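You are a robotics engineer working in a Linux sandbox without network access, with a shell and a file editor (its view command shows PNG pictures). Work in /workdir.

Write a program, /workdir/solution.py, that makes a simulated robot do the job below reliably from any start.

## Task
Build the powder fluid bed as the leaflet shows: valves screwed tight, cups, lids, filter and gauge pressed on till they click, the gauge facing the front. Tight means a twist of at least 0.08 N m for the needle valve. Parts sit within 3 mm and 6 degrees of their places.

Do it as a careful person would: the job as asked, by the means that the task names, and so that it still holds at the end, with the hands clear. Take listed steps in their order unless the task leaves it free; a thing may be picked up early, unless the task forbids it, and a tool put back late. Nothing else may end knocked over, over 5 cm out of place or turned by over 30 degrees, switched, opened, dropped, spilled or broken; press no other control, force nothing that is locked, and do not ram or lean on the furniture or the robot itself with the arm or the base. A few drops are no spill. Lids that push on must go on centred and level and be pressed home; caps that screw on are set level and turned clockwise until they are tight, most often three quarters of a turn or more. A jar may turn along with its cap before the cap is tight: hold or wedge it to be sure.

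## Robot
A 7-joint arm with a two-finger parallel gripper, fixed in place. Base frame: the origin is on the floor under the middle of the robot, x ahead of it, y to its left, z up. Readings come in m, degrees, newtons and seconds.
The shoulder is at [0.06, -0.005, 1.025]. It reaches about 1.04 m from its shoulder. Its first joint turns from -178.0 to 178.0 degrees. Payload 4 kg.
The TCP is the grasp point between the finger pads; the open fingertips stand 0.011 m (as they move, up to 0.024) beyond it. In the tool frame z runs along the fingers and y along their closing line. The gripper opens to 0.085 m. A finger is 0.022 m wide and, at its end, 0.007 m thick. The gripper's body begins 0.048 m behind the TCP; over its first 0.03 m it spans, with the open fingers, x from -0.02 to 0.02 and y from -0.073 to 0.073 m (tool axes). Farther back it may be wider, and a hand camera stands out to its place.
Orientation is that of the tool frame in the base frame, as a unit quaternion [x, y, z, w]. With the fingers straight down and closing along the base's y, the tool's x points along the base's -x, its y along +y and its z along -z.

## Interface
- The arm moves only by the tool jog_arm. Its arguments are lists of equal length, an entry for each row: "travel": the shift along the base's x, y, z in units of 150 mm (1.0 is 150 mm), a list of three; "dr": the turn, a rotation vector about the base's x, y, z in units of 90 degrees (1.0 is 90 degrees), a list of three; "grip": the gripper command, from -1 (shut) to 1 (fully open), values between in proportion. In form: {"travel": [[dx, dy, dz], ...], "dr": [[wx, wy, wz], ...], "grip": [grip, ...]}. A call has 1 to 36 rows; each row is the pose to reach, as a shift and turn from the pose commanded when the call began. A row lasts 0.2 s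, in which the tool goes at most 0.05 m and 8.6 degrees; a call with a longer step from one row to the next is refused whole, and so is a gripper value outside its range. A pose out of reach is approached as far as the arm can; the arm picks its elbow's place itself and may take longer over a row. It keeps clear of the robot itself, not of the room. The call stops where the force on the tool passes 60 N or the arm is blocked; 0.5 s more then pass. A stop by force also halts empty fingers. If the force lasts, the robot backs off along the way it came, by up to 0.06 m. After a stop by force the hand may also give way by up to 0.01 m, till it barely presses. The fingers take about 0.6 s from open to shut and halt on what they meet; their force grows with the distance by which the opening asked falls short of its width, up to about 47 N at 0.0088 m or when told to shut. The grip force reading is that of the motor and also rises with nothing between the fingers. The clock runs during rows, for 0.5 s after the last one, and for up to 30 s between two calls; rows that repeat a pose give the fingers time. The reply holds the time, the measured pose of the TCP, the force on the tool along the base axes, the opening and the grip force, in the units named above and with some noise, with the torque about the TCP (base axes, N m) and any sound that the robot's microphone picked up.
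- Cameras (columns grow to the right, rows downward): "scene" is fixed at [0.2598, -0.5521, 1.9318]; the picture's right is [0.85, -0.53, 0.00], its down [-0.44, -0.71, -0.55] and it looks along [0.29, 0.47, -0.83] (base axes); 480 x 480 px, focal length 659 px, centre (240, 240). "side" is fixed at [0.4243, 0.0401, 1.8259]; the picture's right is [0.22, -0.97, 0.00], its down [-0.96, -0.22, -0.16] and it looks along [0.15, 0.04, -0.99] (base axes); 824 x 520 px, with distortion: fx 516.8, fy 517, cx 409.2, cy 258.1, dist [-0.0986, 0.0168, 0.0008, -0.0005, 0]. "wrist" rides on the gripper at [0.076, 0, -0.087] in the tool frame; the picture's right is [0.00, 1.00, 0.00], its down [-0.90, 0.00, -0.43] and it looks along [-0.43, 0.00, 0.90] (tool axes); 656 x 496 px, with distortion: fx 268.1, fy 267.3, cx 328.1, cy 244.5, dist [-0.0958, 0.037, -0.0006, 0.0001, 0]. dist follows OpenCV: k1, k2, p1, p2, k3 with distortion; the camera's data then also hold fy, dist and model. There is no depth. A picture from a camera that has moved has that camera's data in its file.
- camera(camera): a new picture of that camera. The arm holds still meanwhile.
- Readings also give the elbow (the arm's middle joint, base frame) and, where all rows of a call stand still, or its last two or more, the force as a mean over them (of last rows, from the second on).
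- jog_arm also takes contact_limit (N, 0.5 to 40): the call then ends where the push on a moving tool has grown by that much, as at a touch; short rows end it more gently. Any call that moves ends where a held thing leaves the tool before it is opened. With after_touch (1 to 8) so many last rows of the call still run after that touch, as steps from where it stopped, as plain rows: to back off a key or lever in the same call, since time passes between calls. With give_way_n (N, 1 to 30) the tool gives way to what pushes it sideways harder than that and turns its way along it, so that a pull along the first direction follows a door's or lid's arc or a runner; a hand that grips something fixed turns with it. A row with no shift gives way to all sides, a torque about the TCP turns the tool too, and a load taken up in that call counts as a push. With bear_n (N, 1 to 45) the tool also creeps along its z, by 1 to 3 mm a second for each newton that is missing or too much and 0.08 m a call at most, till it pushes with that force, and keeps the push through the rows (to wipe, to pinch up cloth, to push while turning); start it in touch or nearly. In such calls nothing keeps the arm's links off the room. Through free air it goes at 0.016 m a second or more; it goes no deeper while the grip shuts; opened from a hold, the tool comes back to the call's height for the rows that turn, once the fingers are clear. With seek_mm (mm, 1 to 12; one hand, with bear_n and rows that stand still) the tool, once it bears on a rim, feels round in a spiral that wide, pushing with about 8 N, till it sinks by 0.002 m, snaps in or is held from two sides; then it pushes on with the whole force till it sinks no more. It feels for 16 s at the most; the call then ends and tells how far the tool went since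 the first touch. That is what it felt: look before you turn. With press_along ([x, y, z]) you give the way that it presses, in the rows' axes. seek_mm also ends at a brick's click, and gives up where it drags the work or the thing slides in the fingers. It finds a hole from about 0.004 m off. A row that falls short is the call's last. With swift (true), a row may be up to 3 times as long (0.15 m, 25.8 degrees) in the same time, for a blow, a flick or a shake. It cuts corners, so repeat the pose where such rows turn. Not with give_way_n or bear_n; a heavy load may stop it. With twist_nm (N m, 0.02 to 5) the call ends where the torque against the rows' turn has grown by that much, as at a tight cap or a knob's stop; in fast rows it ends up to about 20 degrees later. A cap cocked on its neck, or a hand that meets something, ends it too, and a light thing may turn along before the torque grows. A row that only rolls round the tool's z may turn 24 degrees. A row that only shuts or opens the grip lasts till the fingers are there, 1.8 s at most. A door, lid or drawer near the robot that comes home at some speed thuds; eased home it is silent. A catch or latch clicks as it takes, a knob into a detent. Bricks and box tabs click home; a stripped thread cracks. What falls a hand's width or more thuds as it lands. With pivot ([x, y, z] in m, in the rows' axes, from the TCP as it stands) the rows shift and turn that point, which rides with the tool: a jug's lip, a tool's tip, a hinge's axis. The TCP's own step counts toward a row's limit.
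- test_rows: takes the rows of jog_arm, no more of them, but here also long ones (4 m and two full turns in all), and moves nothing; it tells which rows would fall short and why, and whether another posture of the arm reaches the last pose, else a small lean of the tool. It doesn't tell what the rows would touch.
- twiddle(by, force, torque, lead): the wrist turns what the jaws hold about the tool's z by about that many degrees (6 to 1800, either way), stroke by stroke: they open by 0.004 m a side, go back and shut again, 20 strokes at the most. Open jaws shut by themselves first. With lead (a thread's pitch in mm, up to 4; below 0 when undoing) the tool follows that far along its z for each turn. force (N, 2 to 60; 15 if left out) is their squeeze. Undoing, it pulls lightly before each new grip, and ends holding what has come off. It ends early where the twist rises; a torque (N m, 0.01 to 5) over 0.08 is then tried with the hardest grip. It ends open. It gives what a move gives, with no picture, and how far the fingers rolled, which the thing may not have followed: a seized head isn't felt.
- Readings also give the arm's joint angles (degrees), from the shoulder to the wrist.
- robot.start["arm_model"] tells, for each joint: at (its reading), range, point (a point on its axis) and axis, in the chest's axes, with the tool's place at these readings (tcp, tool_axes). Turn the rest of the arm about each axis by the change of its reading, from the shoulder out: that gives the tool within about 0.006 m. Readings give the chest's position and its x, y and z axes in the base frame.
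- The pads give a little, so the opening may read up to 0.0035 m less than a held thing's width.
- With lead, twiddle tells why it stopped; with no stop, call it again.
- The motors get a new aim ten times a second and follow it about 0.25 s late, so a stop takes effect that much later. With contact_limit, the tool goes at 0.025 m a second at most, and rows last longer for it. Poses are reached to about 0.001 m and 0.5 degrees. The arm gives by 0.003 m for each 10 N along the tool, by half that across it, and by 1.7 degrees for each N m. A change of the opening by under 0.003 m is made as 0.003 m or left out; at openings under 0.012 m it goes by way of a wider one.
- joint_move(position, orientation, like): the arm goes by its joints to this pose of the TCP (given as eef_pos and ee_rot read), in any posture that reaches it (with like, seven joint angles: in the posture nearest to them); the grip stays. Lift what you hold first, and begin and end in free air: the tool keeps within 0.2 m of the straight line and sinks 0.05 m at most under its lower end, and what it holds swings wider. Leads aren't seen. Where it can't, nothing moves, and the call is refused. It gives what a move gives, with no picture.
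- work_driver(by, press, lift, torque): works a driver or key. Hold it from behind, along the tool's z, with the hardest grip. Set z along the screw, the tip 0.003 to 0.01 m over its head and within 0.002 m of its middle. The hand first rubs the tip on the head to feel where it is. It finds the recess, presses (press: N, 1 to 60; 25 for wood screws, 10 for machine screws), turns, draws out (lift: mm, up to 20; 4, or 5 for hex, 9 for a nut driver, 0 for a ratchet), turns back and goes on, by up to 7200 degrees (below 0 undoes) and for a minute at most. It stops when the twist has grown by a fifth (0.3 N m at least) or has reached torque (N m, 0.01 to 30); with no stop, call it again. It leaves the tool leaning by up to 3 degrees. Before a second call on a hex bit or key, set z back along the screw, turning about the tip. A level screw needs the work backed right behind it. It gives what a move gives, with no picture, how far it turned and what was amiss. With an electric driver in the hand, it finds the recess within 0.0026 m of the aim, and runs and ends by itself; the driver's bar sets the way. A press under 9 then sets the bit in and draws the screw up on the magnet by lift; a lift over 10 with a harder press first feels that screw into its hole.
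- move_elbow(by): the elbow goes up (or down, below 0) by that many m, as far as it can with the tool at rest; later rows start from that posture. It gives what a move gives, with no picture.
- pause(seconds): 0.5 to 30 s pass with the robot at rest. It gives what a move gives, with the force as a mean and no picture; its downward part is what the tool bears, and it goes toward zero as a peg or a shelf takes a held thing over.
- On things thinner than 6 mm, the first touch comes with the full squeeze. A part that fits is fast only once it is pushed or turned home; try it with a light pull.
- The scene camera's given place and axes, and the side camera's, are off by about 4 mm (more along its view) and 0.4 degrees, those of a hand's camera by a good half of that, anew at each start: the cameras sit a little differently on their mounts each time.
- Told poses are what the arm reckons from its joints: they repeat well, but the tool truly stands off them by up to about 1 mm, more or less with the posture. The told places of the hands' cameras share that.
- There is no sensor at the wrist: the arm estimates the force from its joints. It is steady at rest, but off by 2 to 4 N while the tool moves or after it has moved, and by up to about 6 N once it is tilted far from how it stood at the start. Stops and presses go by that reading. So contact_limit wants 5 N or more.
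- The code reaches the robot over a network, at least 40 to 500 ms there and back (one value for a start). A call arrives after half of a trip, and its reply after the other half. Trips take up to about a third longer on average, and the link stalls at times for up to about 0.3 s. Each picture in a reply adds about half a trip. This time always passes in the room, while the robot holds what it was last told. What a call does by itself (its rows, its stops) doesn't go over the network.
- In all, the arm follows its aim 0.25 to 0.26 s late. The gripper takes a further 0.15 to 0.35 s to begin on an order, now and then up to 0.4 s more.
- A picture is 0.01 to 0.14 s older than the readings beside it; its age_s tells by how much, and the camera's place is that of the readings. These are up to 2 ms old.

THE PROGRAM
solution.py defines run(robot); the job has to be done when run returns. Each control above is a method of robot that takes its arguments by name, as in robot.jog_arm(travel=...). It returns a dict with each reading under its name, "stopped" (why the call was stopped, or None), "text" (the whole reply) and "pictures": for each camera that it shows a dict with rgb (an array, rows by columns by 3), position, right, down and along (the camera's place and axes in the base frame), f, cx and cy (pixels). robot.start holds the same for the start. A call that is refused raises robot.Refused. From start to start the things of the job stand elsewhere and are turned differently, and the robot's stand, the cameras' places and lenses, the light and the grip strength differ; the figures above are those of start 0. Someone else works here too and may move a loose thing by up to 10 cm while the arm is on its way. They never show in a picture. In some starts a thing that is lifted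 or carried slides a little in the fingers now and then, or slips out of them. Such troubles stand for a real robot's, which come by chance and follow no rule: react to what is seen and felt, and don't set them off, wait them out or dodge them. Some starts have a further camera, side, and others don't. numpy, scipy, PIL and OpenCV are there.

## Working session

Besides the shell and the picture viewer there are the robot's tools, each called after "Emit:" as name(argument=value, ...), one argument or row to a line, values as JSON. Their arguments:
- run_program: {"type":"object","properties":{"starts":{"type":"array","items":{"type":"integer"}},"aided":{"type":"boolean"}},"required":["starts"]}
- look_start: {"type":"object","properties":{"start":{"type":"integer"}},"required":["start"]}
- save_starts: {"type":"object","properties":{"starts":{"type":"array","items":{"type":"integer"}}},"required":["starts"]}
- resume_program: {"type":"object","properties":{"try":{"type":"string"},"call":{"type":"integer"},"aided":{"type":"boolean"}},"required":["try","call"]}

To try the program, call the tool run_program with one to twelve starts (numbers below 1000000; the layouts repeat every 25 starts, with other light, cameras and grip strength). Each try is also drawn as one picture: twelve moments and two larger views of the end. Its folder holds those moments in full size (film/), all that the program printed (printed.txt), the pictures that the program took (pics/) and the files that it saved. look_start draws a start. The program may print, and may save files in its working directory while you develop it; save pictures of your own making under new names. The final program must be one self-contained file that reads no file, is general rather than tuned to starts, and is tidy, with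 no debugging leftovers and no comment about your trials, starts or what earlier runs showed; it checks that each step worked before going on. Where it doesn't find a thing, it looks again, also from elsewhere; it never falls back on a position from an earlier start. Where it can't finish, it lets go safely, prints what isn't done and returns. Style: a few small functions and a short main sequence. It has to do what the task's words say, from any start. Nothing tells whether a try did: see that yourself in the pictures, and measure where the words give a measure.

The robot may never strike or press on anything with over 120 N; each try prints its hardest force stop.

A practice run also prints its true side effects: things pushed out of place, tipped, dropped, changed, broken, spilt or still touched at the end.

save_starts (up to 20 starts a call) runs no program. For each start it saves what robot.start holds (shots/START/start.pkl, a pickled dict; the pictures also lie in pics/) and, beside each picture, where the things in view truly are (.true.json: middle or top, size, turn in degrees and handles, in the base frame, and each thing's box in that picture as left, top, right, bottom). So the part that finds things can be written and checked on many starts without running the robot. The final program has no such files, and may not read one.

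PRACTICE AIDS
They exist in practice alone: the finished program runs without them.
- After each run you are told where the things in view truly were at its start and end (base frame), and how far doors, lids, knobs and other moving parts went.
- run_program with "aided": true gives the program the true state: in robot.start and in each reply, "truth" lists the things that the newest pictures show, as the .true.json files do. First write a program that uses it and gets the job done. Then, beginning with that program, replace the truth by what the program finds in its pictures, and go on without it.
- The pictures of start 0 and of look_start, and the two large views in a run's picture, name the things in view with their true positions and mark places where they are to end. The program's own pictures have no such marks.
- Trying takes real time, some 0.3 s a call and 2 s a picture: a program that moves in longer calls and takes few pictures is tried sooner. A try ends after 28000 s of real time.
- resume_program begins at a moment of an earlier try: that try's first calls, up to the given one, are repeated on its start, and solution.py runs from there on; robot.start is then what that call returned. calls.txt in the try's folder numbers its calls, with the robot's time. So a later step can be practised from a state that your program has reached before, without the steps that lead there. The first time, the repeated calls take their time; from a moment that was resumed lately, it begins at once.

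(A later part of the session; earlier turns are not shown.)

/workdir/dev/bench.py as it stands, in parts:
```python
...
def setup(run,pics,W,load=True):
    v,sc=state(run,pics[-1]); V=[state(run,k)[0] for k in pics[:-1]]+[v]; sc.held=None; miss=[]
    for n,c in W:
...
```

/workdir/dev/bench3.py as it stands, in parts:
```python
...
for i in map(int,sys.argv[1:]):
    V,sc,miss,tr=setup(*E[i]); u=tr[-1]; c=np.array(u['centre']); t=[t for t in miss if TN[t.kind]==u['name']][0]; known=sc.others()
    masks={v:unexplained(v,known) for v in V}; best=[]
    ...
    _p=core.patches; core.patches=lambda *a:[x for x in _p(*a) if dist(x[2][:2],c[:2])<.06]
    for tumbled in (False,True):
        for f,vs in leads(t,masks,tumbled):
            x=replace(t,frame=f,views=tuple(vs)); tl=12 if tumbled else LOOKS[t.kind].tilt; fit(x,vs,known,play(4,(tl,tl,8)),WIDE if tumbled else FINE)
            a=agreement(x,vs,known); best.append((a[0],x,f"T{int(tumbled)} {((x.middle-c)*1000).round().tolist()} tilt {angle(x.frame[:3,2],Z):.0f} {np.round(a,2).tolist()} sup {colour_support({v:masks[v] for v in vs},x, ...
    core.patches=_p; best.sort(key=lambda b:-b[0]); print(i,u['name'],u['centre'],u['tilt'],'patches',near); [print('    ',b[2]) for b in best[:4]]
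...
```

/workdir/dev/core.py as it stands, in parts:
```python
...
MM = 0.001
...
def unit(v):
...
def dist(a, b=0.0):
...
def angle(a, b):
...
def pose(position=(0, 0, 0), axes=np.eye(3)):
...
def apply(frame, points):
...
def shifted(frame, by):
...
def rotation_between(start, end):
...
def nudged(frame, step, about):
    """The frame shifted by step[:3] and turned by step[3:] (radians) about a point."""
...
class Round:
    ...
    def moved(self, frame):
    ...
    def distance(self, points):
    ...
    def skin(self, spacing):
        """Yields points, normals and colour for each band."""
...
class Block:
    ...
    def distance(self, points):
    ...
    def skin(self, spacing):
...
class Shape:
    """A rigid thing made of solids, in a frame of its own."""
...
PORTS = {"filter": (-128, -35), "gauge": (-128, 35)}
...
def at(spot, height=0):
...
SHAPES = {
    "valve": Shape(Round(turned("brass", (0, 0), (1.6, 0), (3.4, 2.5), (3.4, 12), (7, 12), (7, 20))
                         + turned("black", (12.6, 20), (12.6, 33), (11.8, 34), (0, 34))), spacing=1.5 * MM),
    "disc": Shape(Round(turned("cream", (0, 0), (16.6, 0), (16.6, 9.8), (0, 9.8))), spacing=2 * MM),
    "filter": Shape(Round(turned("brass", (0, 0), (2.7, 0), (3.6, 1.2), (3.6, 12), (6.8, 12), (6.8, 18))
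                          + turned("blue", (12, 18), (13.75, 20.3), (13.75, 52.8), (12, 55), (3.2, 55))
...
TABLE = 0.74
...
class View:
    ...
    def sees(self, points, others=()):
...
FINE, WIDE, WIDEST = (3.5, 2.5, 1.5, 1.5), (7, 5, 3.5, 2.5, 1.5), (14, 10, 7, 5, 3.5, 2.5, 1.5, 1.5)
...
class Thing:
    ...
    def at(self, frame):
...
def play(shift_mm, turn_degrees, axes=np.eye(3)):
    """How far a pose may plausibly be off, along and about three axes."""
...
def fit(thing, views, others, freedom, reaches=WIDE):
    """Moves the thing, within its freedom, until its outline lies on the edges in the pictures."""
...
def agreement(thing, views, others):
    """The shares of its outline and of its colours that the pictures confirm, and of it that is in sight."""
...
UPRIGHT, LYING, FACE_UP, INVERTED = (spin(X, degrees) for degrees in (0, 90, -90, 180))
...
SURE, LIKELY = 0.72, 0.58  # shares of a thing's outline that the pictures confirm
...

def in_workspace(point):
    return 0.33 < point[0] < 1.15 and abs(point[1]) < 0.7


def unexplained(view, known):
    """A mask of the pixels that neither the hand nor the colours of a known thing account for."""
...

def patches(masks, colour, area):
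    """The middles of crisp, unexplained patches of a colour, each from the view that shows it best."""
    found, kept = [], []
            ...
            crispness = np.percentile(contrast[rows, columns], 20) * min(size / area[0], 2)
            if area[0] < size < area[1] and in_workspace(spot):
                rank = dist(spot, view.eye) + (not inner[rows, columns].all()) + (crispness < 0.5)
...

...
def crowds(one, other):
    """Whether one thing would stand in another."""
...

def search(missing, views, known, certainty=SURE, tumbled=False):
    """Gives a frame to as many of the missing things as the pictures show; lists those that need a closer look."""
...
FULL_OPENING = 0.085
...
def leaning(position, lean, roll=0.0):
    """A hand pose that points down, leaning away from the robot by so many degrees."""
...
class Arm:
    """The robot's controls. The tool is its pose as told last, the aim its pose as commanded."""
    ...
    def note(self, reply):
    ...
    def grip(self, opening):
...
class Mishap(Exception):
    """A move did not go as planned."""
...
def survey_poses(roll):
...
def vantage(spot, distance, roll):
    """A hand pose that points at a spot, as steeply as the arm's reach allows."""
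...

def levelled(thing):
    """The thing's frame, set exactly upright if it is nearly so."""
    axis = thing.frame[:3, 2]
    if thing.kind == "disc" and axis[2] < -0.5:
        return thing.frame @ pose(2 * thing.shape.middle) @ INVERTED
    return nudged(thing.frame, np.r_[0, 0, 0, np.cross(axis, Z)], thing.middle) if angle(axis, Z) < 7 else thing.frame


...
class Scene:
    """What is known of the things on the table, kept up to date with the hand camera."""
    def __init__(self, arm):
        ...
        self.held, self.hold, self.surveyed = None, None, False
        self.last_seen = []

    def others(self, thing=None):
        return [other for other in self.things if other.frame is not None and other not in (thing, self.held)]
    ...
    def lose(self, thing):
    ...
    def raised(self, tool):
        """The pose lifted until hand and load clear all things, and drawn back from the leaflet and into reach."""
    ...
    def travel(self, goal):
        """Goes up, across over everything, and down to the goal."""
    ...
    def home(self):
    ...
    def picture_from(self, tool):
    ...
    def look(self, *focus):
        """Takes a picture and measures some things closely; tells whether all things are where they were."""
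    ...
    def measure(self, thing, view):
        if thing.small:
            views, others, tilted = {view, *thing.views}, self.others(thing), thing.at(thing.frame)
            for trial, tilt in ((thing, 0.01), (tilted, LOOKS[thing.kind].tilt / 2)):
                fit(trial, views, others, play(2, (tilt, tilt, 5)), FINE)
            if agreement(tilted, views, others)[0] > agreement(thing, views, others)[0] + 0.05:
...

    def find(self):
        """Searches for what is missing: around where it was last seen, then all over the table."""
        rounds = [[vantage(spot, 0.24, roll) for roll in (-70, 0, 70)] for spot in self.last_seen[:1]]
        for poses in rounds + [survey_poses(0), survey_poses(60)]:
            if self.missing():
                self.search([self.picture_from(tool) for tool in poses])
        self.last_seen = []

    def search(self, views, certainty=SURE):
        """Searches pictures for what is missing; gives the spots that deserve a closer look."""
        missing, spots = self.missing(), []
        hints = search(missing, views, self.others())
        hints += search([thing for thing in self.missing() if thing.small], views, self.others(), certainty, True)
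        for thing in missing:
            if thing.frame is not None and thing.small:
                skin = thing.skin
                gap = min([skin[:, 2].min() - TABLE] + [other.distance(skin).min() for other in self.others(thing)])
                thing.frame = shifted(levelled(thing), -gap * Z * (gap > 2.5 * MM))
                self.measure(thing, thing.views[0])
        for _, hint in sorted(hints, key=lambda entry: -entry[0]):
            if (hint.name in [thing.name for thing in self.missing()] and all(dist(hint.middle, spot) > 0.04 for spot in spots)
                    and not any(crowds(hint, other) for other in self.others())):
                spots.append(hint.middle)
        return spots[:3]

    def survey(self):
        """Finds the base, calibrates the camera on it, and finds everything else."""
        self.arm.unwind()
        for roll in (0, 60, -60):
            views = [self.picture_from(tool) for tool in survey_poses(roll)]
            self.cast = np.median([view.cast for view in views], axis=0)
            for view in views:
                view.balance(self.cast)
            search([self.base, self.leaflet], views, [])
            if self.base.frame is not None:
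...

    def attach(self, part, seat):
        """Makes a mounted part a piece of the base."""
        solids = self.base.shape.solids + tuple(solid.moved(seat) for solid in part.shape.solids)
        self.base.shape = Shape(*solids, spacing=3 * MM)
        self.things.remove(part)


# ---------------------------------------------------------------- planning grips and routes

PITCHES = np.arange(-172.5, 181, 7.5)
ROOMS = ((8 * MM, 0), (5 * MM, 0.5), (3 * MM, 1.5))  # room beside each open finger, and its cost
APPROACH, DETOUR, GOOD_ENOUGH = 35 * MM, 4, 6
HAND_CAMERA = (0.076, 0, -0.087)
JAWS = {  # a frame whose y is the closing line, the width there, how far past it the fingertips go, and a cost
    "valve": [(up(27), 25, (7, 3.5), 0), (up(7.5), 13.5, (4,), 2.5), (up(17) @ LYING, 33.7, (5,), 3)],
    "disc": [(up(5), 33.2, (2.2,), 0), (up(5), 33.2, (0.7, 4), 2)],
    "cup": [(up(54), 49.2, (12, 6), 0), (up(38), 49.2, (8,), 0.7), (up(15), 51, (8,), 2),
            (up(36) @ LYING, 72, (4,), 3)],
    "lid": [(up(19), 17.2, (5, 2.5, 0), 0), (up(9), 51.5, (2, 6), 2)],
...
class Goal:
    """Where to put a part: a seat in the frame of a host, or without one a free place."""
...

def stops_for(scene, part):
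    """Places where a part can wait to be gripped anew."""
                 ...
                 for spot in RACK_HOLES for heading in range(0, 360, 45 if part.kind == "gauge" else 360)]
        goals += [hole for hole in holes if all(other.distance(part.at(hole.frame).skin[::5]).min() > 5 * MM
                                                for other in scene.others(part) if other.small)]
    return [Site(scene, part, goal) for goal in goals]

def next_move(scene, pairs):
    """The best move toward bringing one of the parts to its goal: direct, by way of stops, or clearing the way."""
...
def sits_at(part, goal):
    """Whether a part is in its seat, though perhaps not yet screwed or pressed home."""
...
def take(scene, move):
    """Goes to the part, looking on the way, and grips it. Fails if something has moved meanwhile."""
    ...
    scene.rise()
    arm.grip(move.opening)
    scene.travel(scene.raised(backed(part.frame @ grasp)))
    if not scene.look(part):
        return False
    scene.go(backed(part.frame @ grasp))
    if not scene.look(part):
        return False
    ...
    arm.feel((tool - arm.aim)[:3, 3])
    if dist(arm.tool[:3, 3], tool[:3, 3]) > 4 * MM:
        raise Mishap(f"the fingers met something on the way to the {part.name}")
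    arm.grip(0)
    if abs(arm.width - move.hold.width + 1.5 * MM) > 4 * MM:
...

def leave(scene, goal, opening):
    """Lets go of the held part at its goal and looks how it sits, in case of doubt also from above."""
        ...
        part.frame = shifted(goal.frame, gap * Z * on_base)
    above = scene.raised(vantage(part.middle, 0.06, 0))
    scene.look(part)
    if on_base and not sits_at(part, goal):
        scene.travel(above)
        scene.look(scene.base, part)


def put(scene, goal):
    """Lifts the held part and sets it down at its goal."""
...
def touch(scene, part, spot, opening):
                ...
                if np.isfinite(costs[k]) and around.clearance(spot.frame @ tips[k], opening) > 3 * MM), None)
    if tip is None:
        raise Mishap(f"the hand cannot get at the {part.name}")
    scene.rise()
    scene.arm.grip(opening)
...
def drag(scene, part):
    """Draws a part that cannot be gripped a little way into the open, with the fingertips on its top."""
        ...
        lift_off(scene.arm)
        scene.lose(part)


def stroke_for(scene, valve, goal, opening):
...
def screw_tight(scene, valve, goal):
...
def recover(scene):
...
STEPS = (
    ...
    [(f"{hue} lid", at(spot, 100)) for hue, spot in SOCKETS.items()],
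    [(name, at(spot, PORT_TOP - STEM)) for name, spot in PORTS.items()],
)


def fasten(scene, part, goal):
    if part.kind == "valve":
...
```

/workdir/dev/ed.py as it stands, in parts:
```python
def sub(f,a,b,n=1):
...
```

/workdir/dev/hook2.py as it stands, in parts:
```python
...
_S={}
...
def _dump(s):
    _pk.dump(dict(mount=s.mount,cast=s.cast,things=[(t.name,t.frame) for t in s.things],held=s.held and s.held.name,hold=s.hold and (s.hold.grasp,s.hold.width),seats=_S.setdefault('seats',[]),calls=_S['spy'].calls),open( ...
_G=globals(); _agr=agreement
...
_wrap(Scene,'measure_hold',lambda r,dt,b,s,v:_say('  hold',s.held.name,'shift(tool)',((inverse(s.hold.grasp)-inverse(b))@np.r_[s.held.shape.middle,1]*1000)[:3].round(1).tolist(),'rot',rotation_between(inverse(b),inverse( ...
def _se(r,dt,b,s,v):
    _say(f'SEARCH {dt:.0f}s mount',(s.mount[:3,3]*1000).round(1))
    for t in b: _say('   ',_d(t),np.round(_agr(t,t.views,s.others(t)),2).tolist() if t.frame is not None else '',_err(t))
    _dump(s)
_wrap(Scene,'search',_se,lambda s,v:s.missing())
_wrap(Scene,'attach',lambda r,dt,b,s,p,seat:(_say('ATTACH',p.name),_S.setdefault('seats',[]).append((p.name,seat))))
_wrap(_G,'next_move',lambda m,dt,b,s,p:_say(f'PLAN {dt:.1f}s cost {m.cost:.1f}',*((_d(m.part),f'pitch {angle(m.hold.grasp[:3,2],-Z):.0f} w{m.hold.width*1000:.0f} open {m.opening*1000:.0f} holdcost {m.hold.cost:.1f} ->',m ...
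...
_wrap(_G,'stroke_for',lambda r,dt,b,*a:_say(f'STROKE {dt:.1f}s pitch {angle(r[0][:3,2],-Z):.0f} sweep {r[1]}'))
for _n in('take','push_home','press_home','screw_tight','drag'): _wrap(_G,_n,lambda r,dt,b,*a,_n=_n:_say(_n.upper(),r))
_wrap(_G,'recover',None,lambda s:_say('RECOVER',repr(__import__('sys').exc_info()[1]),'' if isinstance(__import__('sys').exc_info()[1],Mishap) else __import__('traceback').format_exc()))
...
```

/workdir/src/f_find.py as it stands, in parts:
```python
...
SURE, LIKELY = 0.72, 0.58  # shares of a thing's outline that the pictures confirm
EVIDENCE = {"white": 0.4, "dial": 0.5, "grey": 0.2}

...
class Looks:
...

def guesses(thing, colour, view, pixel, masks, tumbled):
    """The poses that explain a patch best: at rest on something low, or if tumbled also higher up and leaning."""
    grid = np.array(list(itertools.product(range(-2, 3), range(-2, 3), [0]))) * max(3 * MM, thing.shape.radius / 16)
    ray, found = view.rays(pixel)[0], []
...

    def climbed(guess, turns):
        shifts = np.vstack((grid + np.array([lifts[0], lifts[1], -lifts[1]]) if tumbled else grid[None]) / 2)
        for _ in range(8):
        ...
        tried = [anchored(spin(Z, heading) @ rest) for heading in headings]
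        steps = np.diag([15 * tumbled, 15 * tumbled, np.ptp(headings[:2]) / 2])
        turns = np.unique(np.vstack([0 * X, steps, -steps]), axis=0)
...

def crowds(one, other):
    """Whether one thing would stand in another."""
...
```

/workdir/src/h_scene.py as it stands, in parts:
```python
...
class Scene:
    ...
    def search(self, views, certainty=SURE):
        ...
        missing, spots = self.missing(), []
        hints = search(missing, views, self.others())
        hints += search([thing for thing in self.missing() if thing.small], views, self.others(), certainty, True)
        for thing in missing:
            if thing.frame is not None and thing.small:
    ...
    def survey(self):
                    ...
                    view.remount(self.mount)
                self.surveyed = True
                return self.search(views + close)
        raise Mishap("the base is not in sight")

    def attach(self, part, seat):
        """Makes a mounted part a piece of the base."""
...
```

View /workdir/v/a.png

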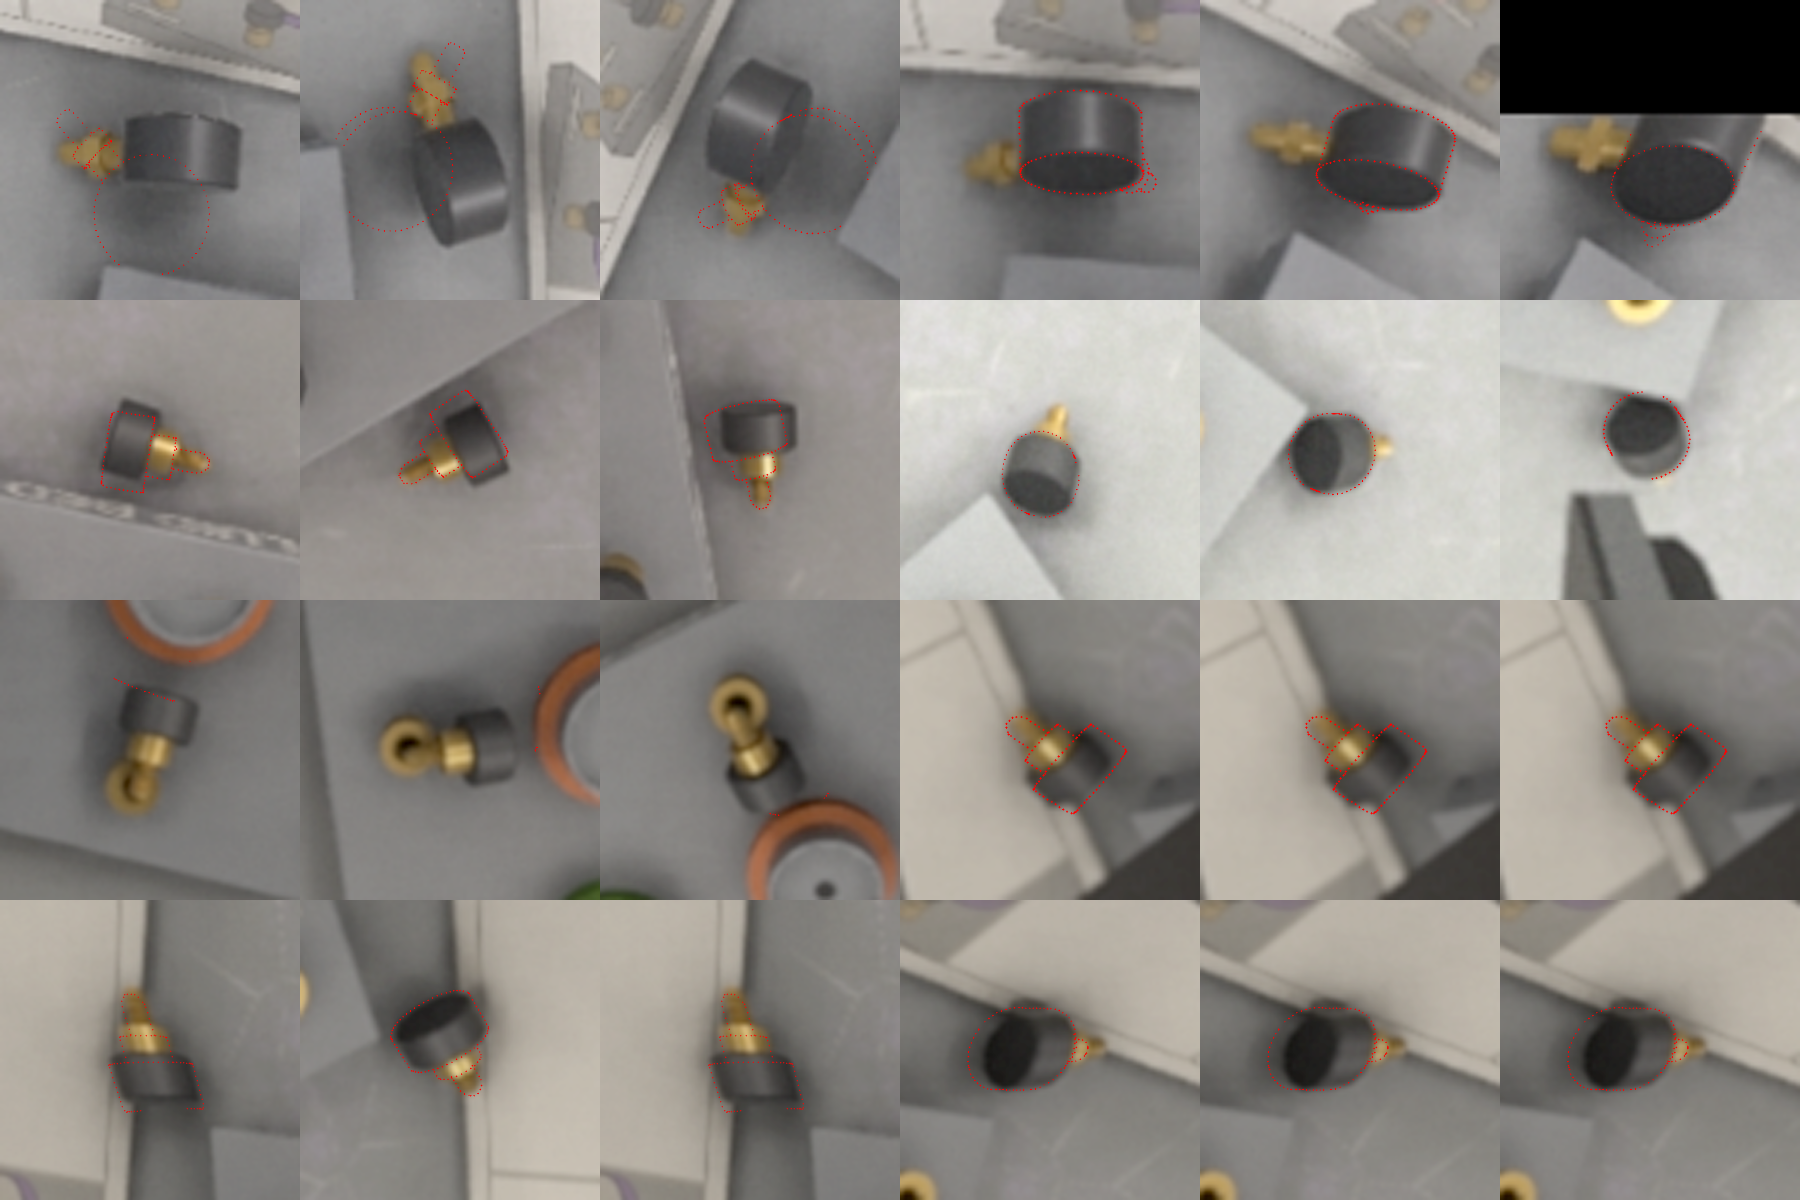

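```bash
cd /workdir/dev; cat > e.py <<'E'
from ed import sub
f='src/f_find.py'
sub(f,'''EVIDENCE = {"white"''','''STEM_AREA = (50, 500)
EVIDENCE = {"brass": 2.5, "white"''')
sub(f,'''def guesses(thing, colour, view, pixel, masks, tumbled):
    """The poses that explain a patch best: at rest on something low, or if tumbled also higher up and leaning."""''','''def guesses(thing, colour, view, pixel, masks, tumbled):
    """The poses that explain a patch best: at rest on something low, or if tumbled also higher up and leaning.
    Each comes with the degrees by which it may tilt."""''')
sub(f,'''    def climbed(guess, turns):
''','''    def climbed(guess, steps):
        turns = np.unique(np.vstack([0 * X, np.diag(steps), -np.diag(steps)]), axis=0)
''')
s=open('/workdir/'+f).read()
a=s.index('        steps = np.diag([15'); b=s.index('def crowds')
s=s[:a]+'''        found += [(guess, np.ptp(headings[:2]) / 2)
                  for before, guess, after in zip(tried[-1:] + tried, tried, tried[1:] + tried)
                  if guess[0] >= max(before[0], after[0], 0)]
    for tilt in (0, 15)[:1 + tumbled]:
        best = [climbed(guess, (tilt, tilt, turn)) for guess, turn in sorted(found, key=lambda peak: -peak[0][0])[:5]]
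        yield from ((frame, tilt) for support, frame in best if support > 0.6 * max(guess[0] for guess in best))


def leads(wanted, masks, tumbled):
    """Poses worth trying for a thing, each with its tilt and the views that show its place."""
    def near(spot, first=None):
        return sorted((view for view in masks if view is first or view.sees(spot[None])[0]),
                      key=lambda view: (view is not first, dist(view.eye, spot)))[:4]

    looks = LOOKS[wanted.kind]
    signs = dict.fromkeys(looks.colours or wanted.name.split()[:1], looks.area)
    if tumbled and "black" in signs:
        signs["brass"] = STEM_AREA
    if wanted.last_frame is not None:
        yield wanted.last_frame, 0, near(wanted.at(wanted.last_frame).middle)
    for colour, area in signs.items():
        for view, pixel, spot in patches(masks, colour, area):
            views = near(spot, view)
            for guess in guesses(wanted, colour, view, pixel, {other: masks[other] for other in views[:3]}, tumbled):
                yield *guess, views


def candidates(wanted, masks, known, tumbled):
    """Poses at which the pictures may show a thing, each with a score and a certainty."""
    looks = LOOKS[wanted.kind]
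    for frame, tilt, views in leads(wanted, masks, tumbled and wanted.small):
        thing = replace(wanted, frame=frame, views=tuple(views))
        freedom = play(4 if thing.small else (25, 25, 0.01), (tilt or looks.tilt, tilt or looks.tilt, 8))
        fit(thing, views, known, freedom, WIDE if tumbled and thing.small else looks.reaches)
        edges, colours, sight = agreement(thing, views, known)
        if (len(views) > 1 and edges > (0.45 if thing.small else 0.35) and colours > (0.42 if edges < 0.7 else 0.3)
                and sight > 0.25 and thing.skin[:, 2].min() > TABLE - 5 * MM):
            support = colour_support({view: masks[view] for view in views}, thing, np.zeros((1, 3)))[0]
            yield support * edges ** 2 * (0.9 if tilt else 1), edges - max(0.6 - sight, 0) if thing.small else 1, thing


'''+s[b:]
open('/workdir/'+f,'w').write(s)
f='src/h_scene.py'
sub(f,'''        hints = search(missing, views, self.others())
        hints += search([thing for thing in self.missing() if thing.small], views, self.others(), certainty, True)
''','''        hints = search(missing, views, self.others(), certainty, tumbled=self.surveyed)
''')
sub(f,'''                self.surveyed = True
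                return self.search(views + close)
''','''                self.search(views + close)
                self.surveyed = True
                return
''')
sub('dev/bench.py','sc.held=None;','sc.held=None; sc.surveyed=True;')
sub('dev/bench3.py','''    for tumbled in (False,True):
        for f,vs in leads(t,masks,tumbled):''','''    for tumbled in (True,):
        for f,tilt,vs in leads(t,masks,tumbled):''')
sub('dev/bench3.py','tl=12 if tumbled else','tl=tilt or')
sub('dev/bench3.py','''best.append((a[0],x,f"T{int(tumbled)}''','''best.append((a[0]**2*colour_support({v:masks[v] for v in vs},x,np.zeros((1,3)))[0],x,f"T{tilt}''')
E
python3 e.py; cd ..; python3 build.py; cd dev; time python3 bench2.py
```

```text
3 014_27 p26+3 8s valve NONE; MISSED needle valve [0.549,-0.308,0.767] 98; hints [[733.0,255.0,772.0],[652.0,203.0,770.0],[710.0,131.0,780.0]]
21 015_61 p118+5 4s purple cup PHANTOM [624.0,187.0,823.0] [0.71,0.82,0.9]; MISSED powder cup [0.627,0.173,0.812] 0
43 022_78 p35+3 10s valve ok 4mm 24/63deg [0.85,0.97,1.0]; orange lid NONE; MISSED cup lid [0.642,-0.344,0.765] 0
50 022_80 p27+3 12s valve NONE; MISSED needle valve [0.092,-0.214,0.013] 90
51 022_80 p30+10 9s valve NONE; MISSED needle valve [0.092,-0.214,0.013] 90
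60 022_84 p38+3 3s disc ok 2mm 9/9deg [0.92,0.94,1.0]
61 022_84 p43+3 4s disc ok 2mm 9/9deg [0.91,0.94,1.0]
66 022_85 p41+3 11s valve PHANTOM [642.0,47.0,768.0] [0.99,0.95,0.82]; MISSED needle valve [0.638,0.059,0.78] 104; MISSED needle valve [0.873,-0.012,0.753] 90
67 022_85 p51+3 13s valve ok 2mm 3/90deg [0.74,0.89,1.0]
71 022_85 p103+3 11s valve NONE; MISSED needle valve [0.873,-0.012,0.753] 90
73 022_86 p43+3 1s disc ok 1mm 12/12deg [0.91,0.96,1.0]
episodes 75 bad 11 cpu 628
real	5m58.860s
user	11m22.116s
sys	0m1.268s
```

```bash
cd /workdir/dev; sed -i 's/u=tr\[-1\]/u=tr[0]/' bench3.py; python3 bench3.py 3 21 43 66 60 73
```

```text
3 needle valve [0.549, -0.308, 0.767] 98 patches []
21 powder cup [0.627, 0.173, 0.812] 0 patches [('purple', 1, [613.0, 230.0, 770.0]), ('purple', 4, [624.0, 217.0, 770.0])]
     T0 [-3.0, 16.0, 10.0] tilt 177 [0.72, 0.84, 0.88] sup 1085
     T0 [-16.0, 50.0, -30.0] tilt 3 [0.66, 0.83, 0.66] sup 1262
     T15 [-16.0, 50.0, -30.0] tilt 4 [0.66, 0.81, 0.65] sup 1232
     T0 [-4.0, 22.0, -13.0] tilt 2 [0.7, 0.85, 0.74] sup 998
43 cup lid [0.642, -0.344, 0.765] 0 patches [('orange', 1, [649.0, -332.0, 770.0])]
     T15 [-2.0, -11.0, -8.0] tilt 2 [0.89, 0.93, 0.94] sup 1182
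     T0 [-2.0, -10.0, -8.0] tilt 2 [0.88, 0.91, 0.94] sup 1188
     T15 [3.0, 3.0, 3.0] tilt 0 [0.73, 0.9, 1.0] sup 1120
     T15 [2.0, 0.0, -8.0] tilt 180 [0.58, 0.92, 1.0] sup 1198
66 needle valve [0.638, 0.059, 0.78] 104 patches [('black', 1, [643.0, 57.0, 770.0])]
     T15 [5.0, -11.0, -13.0] tilt 16 [1.0, 0.96, 0.84] sup 363
     T0 [5.0, -12.0, -11.0] tilt 21 [0.97, 0.95, 0.81] sup 359
     T0 [9.0, -14.0, -25.0] tilt 88 [0.97, 0.98, 0.37] sup 171
     T0 [1.0, 23.0, -27.0] tilt 90 [0, 0, 0] sup 385
60 porous disc [0.749, 0.082, 0.793] 9 patches [('cream', 1, [746.0, 81.0, 770.0])]
     T15 [1.0, -1.0, 0.0] tilt 6 [0.95, 0.94, 1.0] sup 605
     T15 [1.0, -1.0, 1.0] tilt 172 [0.95, 0.94, 1.0] sup 596
     T0 [1.0, -1.0, 0.0] tilt 2 [0.92, 0.94, 1.0] sup 589
73 porous disc [0.789, 0.145, 0.794] 12 patches [('cream', 1, [786.0, 145.0, 770.0])]
     T15 [-1.0, 0.0, 0.0] tilt 10 [0.98, 0.96, 1.0] sup 605
     T0 [-1.0, 0.0, 0.0] tilt 6 [0.97, 0.96, 1.0] sup 608
     T15 [-1.0, 0.0, 0.0] tilt 170 [0.97, 0.96, 1.0] sup 600
     T15 [-1.0, 0.0, -0.0] tilt 10 [0.97, 0.95, 1.0] sup 597
```

View /workdir/v/a.png

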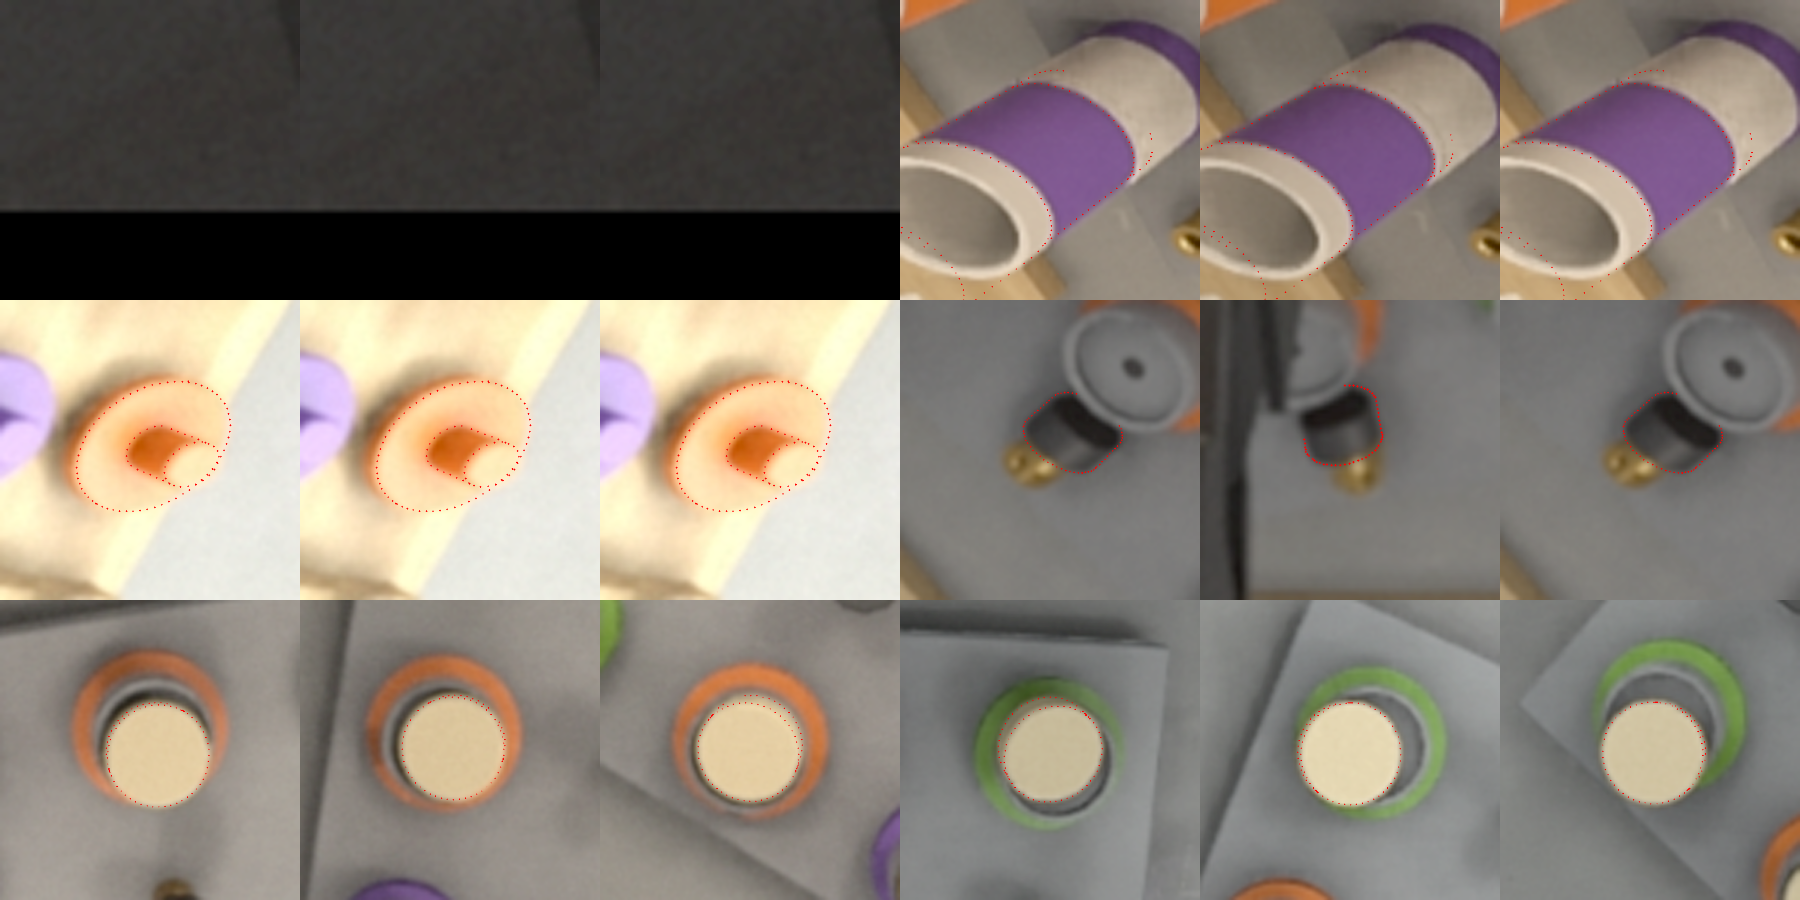

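```bash
cd /workdir/dev; cat > e.py <<'E'
from ed import sub
f='src/f_find.py'
sub(f,'''def patches(masks, colour, area):
    """The middles of crisp, unexplained patches of a colour, each from the view that shows it best."""''','''def patches(masks, colour, area, around):
    """The middles of crisp, unexplained patches of a colour, each from the view that shows it best."""''')
sub(f,'''area[0] < size < area[1] and in_workspace(spot):''','''area[0] < size < area[1] and in_region(spot, around):''')
sub(f,'''def in_workspace(point):
    return 0.33 < point[0] < 1.15 and abs(point[1]) < 0.7
''','''def in_region(point, around):
    return 0.33 < point[0] < 1.15 and abs(point[1]) < 0.7 and (around is None or dist(point[:2], around[:2]) < 0.08)
''')
sub(f,'''def leads(wanted, masks, tumbled):''','''def leads(wanted, masks, tumbled, around):''')
sub(f,'''    if wanted.last_frame is not None:
''','''    if wanted.last_frame is not None and in_region(wanted.last_frame[:3, 3], around):
''')
sub(f,'patches(masks, colour, area):\n            views','patches(masks, colour, area, around):\n            views')
sub(f,'def candidates(wanted, masks, known, tumbled):','def candidates(wanted, masks, known, tumbled, around):')
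sub(f,'leads(wanted, masks, tumbled and wanted.small)','leads(wanted, masks, tumbled and wanted.small, around)')
s=open('/workdir/'+f).read()
s=s[:s.index('def search(')]+'''def identify(missing, views, known, tumbled=False, around=None):
    """Gives a frame to the missing things that the pictures show beyond doubt; lists scored finds that need a closer
    look. Parts that may have tumbled always do, unless this is the closer look around a spot."""
    doubtful, needed = [], LIKELY if around is not None else 1 if tumbled else SURE
    for kinds in ("base", "leaflet", "cup lid filter", "disc", "gauge valve", "board"):
        wanted = [thing for thing in missing if thing.kind in kinds.split()]
        masks = {view: unexplained(view, known) for view in views} if wanted else {}
        scored = [entry for sort in {thing.name: thing for thing in wanted}.values()
                  for entry in candidates(sort, masks, known, tumbled, around)]
        for score, certainty, candidate in sorted(scored, key=lambda entry: -entry[0]):
            thing = next((t for t in wanted if t.name == candidate.name and t.frame is None), None)
            if thing and not any(crowds(candidate, other) for other in known):
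                if thing.small and certainty <= needed:
                    doubtful.append((score * (certainty > LIKELY), candidate))
                else:
                    thing.frame, thing.views = candidate.frame, candidate.views
                    known = known + [thing]
    return [candidate for _, candidate in sorted(doubtful, key=lambda entry: -entry[0])]
'''
s=s.replace('''edges - max(0.6 - sight, 0) if thing.small else 1, thing''','''edges - max(0.6 - sight, 0), thing''').replace("lists scored finds that need a closer\n    look.","lists the finds that need a closer\n    look.")
open('/workdir/'+f,'w').write(s)

f='src/h_scene.py'
s=open('/workdir/'+f).read()
a=s.index('    def find(self)'); b=s.index('    def survey(self)')
s=s[:a]+'''    def find(self):
        """Searches for what is missing: around where it was last seen, then all over the table."""
        rounds = [[vantage(spot, 0.24, roll) for roll in (-70, 0, 70)] for spot in self.last_seen[:1]]
        for poses in rounds + [survey_poses(next(self.rolls)) for _ in range(2)]:
            if self.missing():
                self.search([self.picture_from(tool) for tool in poses], tumbled=True)
        self.last_seen = []

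    def search(self, views, tumbled):
        """Searches pictures for what is missing, and takes a closer look at what they leave in doubt."""
        visited, most = [], len(self.missing()) + 2
        for find in self.identify(views, tumbled):
            if (len(visited) < most and any(thing.name == find.name for thing in self.missing())
                    and all(dist(find.middle, spot) > 0.04 for name, spot in visited if name == find.name)
                    and not any(crowds(find, other) for other in self.others())):
                visited.append((find.name, find.middle))
                close = [self.picture_from(vantage(find.middle, 0.11, roll)) for roll in (-100, 0, 100)]
                self.identify(close + views, True, find.middle)

    def identify(self, views, tumbled, around=None):
        missing = [thing for thing in self.missing() if thing.small or around is None]
        doubtful = identify(missing, views, self.others(), tumbled, around)
        for thing in missing:
            if thing.frame is not None and thing.small:
                skin = thing.skin
                gap = min([skin[:, 2].min() - TABLE] + [other.distance(skin).min() for other in self.others(thing)])
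                thing.frame = shifted(thing.frame, -gap * Z * (gap > 2.5 * MM))
                self.measure(thing, thing.views[0])
        return doubtful

'''+s[b:]
a=s.index('    def attach(')
s=s[:a]+'''    def attach(self, part, seat):
        """Makes a mounted part a piece of the base."""
        self.things.remove(part)
        self.reshape(self.mounted + [(part, seat)])

    def doubt_discs(self):
        """Counts the discs that no cup holds down as loose again, so that they are checked anew."""
        cups = [seat[:2, 3] for part, seat in self.mounted if part.kind == "cup"]
        for part, seat in self.mounted:
            if part.kind == "disc" and all(dist(seat[:2, 3], cup) > MM for cup in cups):
                part.frame, part.views = None if self.base.frame is None else self.base.frame @ seat, ()
                self.things.append(part)
        self.reshape([(part, seat) for part, seat in self.mounted if part not in self.things])

    def reshape(self, mounted):
        solids = [solid.moved(seat) for part, seat in mounted for solid in part.shape.solids]
        self.mounted, self.base.shape = mounted, Shape(*SHAPES["base"].solids, *solids, spacing=3 * MM)
'''
open('/workdir/'+f,'w').write(s)
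sub(f,'''                self.search(views + close)
                self.surveyed = True
                return
''','''                self.surveyed = True
                return self.search(views + close, tumbled=False)
''')
sub(f,'''            search([self.base, self.leaflet], views, [])''','''            identify([self.base, self.leaflet], views, [])''')
sub(f,'''        self.last_seen = []

    def others''','''        self.mounted, self.last_seen, self.rolls = [], [], itertools.cycle((0, 60, -60, 110, -110))

    def others''')
sub(f,'''def levelled(thing):
    """The thing's frame, set exactly upright if it is nearly so."""
    axis = thing.frame[:3, 2]
    if thing.kind == "disc" and axis[2] < -0.5:
        return thing.frame @ pose(2 * thing.shape.middle) @ INVERTED
    return nudged(thing.frame, np.r_[0, 0, 0, np.cross(axis, Z)], thing.middle) if angle(axis, Z) < 7 else thing.frame
''','''def levelled(thing, within=7):
    """The thing's frame, set exactly upright if it is so within some degrees."""
    flipped = thing.kind == "disc" and thing.frame[2, 2] < 0
    frame = thing.frame @ pose(2 * thing.shape.middle) @ INVERTED if flipped else thing.frame
    tilt = angle(frame[:3, 2], Z)
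    return nudged(frame, np.r_[0, 0, 0, unit(np.cross(frame[:3, 2], Z)) * np.radians(tilt * (tilt < within))],
                  thing.middle)
''')
sub(f,'''            views, others, tilted = {view, *thing.views}, self.others(thing), thing.at(thing.frame)
''','''            views, others, tilted = {view, *thing.views}, self.others(thing), thing.at(thing.frame)
            thing.frame = levelled(thing, 15)
''')
sub(f,'''(tilted, LOOKS[thing.kind].tilt / 2)''','''(tilted, 4)''')

f='src/i_plan.py'
sub(f,'''        goals += [hole for hole in holes if all(other.distance(part.at(hole.frame).skin[::5]).min() > 5 * MM
                                                for other in scene.others(part) if other.small)]
''','''        goals += [hole for hole in holes if vacant(scene, part, hole, 5 * MM)]
''')
sub(f,'''def stops_for(''','''def vacant(scene, part, goal, room=MM):
    """Whether no other loose part lies in the way at a goal."""
    skin = part.at(goal.frame).skin[::3]
    return all(other.distance(skin).min() > room for other in scene.others(part) if other.small)


def stops_for(''')

f='src/j_act.py'
sub(f,'''    if dist(arm.tool[:3, 3], tool[:3, 3]) > 4 * MM:
        raise''','''    if dist(arm.tool[:3, 3], tool[:3, 3]) > 4 * MM:
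        scene.lose(part)
        raise''')
sub(f,'''        arm.grip(move.opening)
        raise''','''        arm.grip(move.opening)
        scene.lose(part)
        raise''')
sub(f,'''def leave(scene, goal, opening):''','''def inspect(scene, part, goal):
    """Looks from above whether a part sits in its seat."""
    scene.travel(scene.raised(vantage(apply(goal.frame, part.shape.middle), 0.06, 0)))
    scene.look(scene.base, part)
    return sits_at(part, goal)


def leave(scene, goal, opening):''')
sub(f,'''    above = scene.raised(vantage(part.middle, 0.06, 0))
    scene.look(part)
    if on_base and not sits_at(part, goal):
        scene.travel(above)
        scene.look(scene.base, part)
''','''    scene.look(part)
    if on_base and scene.base.frame is not None and not sits_at(part, goal):
        inspect(scene, part, goal)
''')
sub(f,'''        scene.lose(part)
    scene.home()''','''        scene.lose(part)
    scene.doubt_discs()
    scene.home()''')
sub(f,'''    if tip is None:
        raise''','''    if tip is None:
        scene.lose(part)
        raise''')

f='src/k_main.py'
s=open('/workdir/'+f).read()
s=s[:s.index('def fasten')]+'''def open_steps(scene):
    """The steps of the leaflet that are not complete, each with its empty seats."""
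    steps = [[(name, seat) for name, seat in step if all(seat is not filled for _, filled in scene.mounted)]
             for step in STEPS]
    return [step for step in steps if step]


def fasten(scene, part, goal):
    """Finishes a part that sits in its seat; tells whether it is home."""
    if part.kind == "valve":
        return screw_tight(scene, part, goal)
    if part.kind == "disc":
        return inspect(scene, part, goal)
    return part.clicked or (push_home if part.kind == "cup" else press_home)(scene, part, goal)


def advance(scene, seats):
    """Does the next thing for one step of the leaflet."""
    if not scene.surveyed:
        scene.survey()
        scene.find()
    if scene.arm.tangled:
        scene.home()
    if scene.last_seen or any(thing.name in ["base"] + [name for name, _ in seats] for thing in scene.missing()):
        scene.find()
    pairs = [(part, Goal(scene.base, seat)) for name, seat in seats for part in scene.others() if part.name == name]
    if scene.base.frame is None or not pairs:
        raise Mishap("not found: " + ", ".join(thing.name for thing in scene.missing()))
    for part, goal in pairs:
        if sits_at(part, goal):
            if fasten(scene, part, goal):
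                scene.attach(part, goal.seat)
            return
    pairs = [pair for pair in pairs if vacant(scene, *pair)] or pairs
    if len({name for name, _ in seats}) == 1:
        pairs = [(part, goal) for part, goal in pairs if goal.seat is pairs[0][1].seat]
    move = next_move(scene, pairs)
    if not move.part:
        drag(scene, pairs[0][0])
    elif take(scene, move):
        put(scene, move.goal)


def run(robot):
    scene, record, patience = Scene(Arm(robot)), 0, PATIENCE
    while open_steps(scene) and patience > 0:
        count = len(scene.mounted)
        try:
            advance(scene, open_steps(scene)[0])
        except Exception as mishap:
            print(f"Trying again: {mishap}.")
            recover(scene)
            patience -= 1
        patience = PATIENCE if len(scene.mounted) > record else patience - (len(scene.mounted) <= count)
        record = max(record, len(scene.mounted))
    scene.home()
    left = [name for step in open_steps(scene) for name, _ in step]
    print("Not done: " + ", ".join(left) if left else "The fluid bed is built.")
'''
s=s.replace('''for name, spot in PORTS.items()],
)
''','''for name, spot in PORTS.items()],
)
PATIENCE = 20  # how many moves and mishaps may pass without another part being mounted
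''')
open('/workdir/'+f,'w').write(s)

f='dev/hook2.py'
sub(f,"seats=_S.setdefault('seats',[]),","seats=[(p.name,q) for p,q in s.mounted],")
sub(f,"(_say('ATTACH',p.name),_S.setdefault('seats',[]).append((p.name,seat)))","_say('ATTACH',p.name)")
sub(f,"def _se(r,dt,b,s,v):\n    _say(f'SEARCH {dt:.0f}s mount',(s.mount[:3,3]*1000).round(1))","def _se(r,dt,b,s,v,tb,ar=None):\n    _say(f'SEARCH {dt:.0f}s',ar is not None and (ar*1000).round().tolist(),'doubt',[_d(t) for t in r[:2]])")
sub(f,"_wrap(Scene,'search',_se,lambda s,v:s.missing())","_wrap(Scene,'identify',_se,lambda s,*a:s.missing())")
sub(f,"'screw_tight','drag')","'screw_tight','drag','inspect')")
E
python3 e.py; cat > hook_drop.py <<'E'
_rng=[None]; _follow=Arm.follow; _init=Scene.__init__
def _i(s,arm): _init(s,arm); _S['scene']=s; _rng[0]=np.random.default_rng(int(__import__('os').getcwd().split('start')[-1])+7)
Scene.__init__=_i
def _f(a,tools):
    s=_S['scene']; kind=s.held and s.held.kind; n=_S.setdefault('dropped',[])
    if s.held and n.count(kind)<2 and _rng[0].random()<(len(tools)+3)/(75 if kind in('valve','disc','cup') else 50):
        n.append(kind); k=int(_rng[0].integers(1,len(tools)+1))
        if k>20: _follow(a,tools[:k-20]); tools=tools[k-20:]; k=20
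        rows=(tools+[tools[-1]]*4)[:k+3]; g=float(np.clip(2*(a.width+.009)/FULL_OPENING-1,-1,1)); k0=max(k-1,0)
        a.note(a.robot.jog_arm(travel=[((r-a.aim)[:3,3]/.15).tolist() for r in rows],dr=[(rotation_between(a.aim,r)/90).tolist() for r in rows],grip=[-1.]*k0+[g]*(len(rows)-k0)))
        a.grip(0); _say('TESTDROP',s.held.name,(a.tool[:3,3]*1000).round()); return False
    return _follow(a,tools)
Arm.follow=_f
PATIENCE=12
E
cd ..; python3 build.py dev/hook.py dev/hook2.py; awk 'length>120' dev/core.py; python3 -m pyflakes dev/core.py 2>&1 | head; grep -n "search(" dev/core.py
```

```text
python3.13: No module named pyflakes
865:        self.heard_click |= bool(re.search(r"heard:.*(snap|click)", reply["text"]))
1098:                self.search([self.picture_from(tool) for tool in poses], tumbled=True)
1101:    def search(self, views, tumbled):
1138:                return self.search(views + close, tumbled=False)
```

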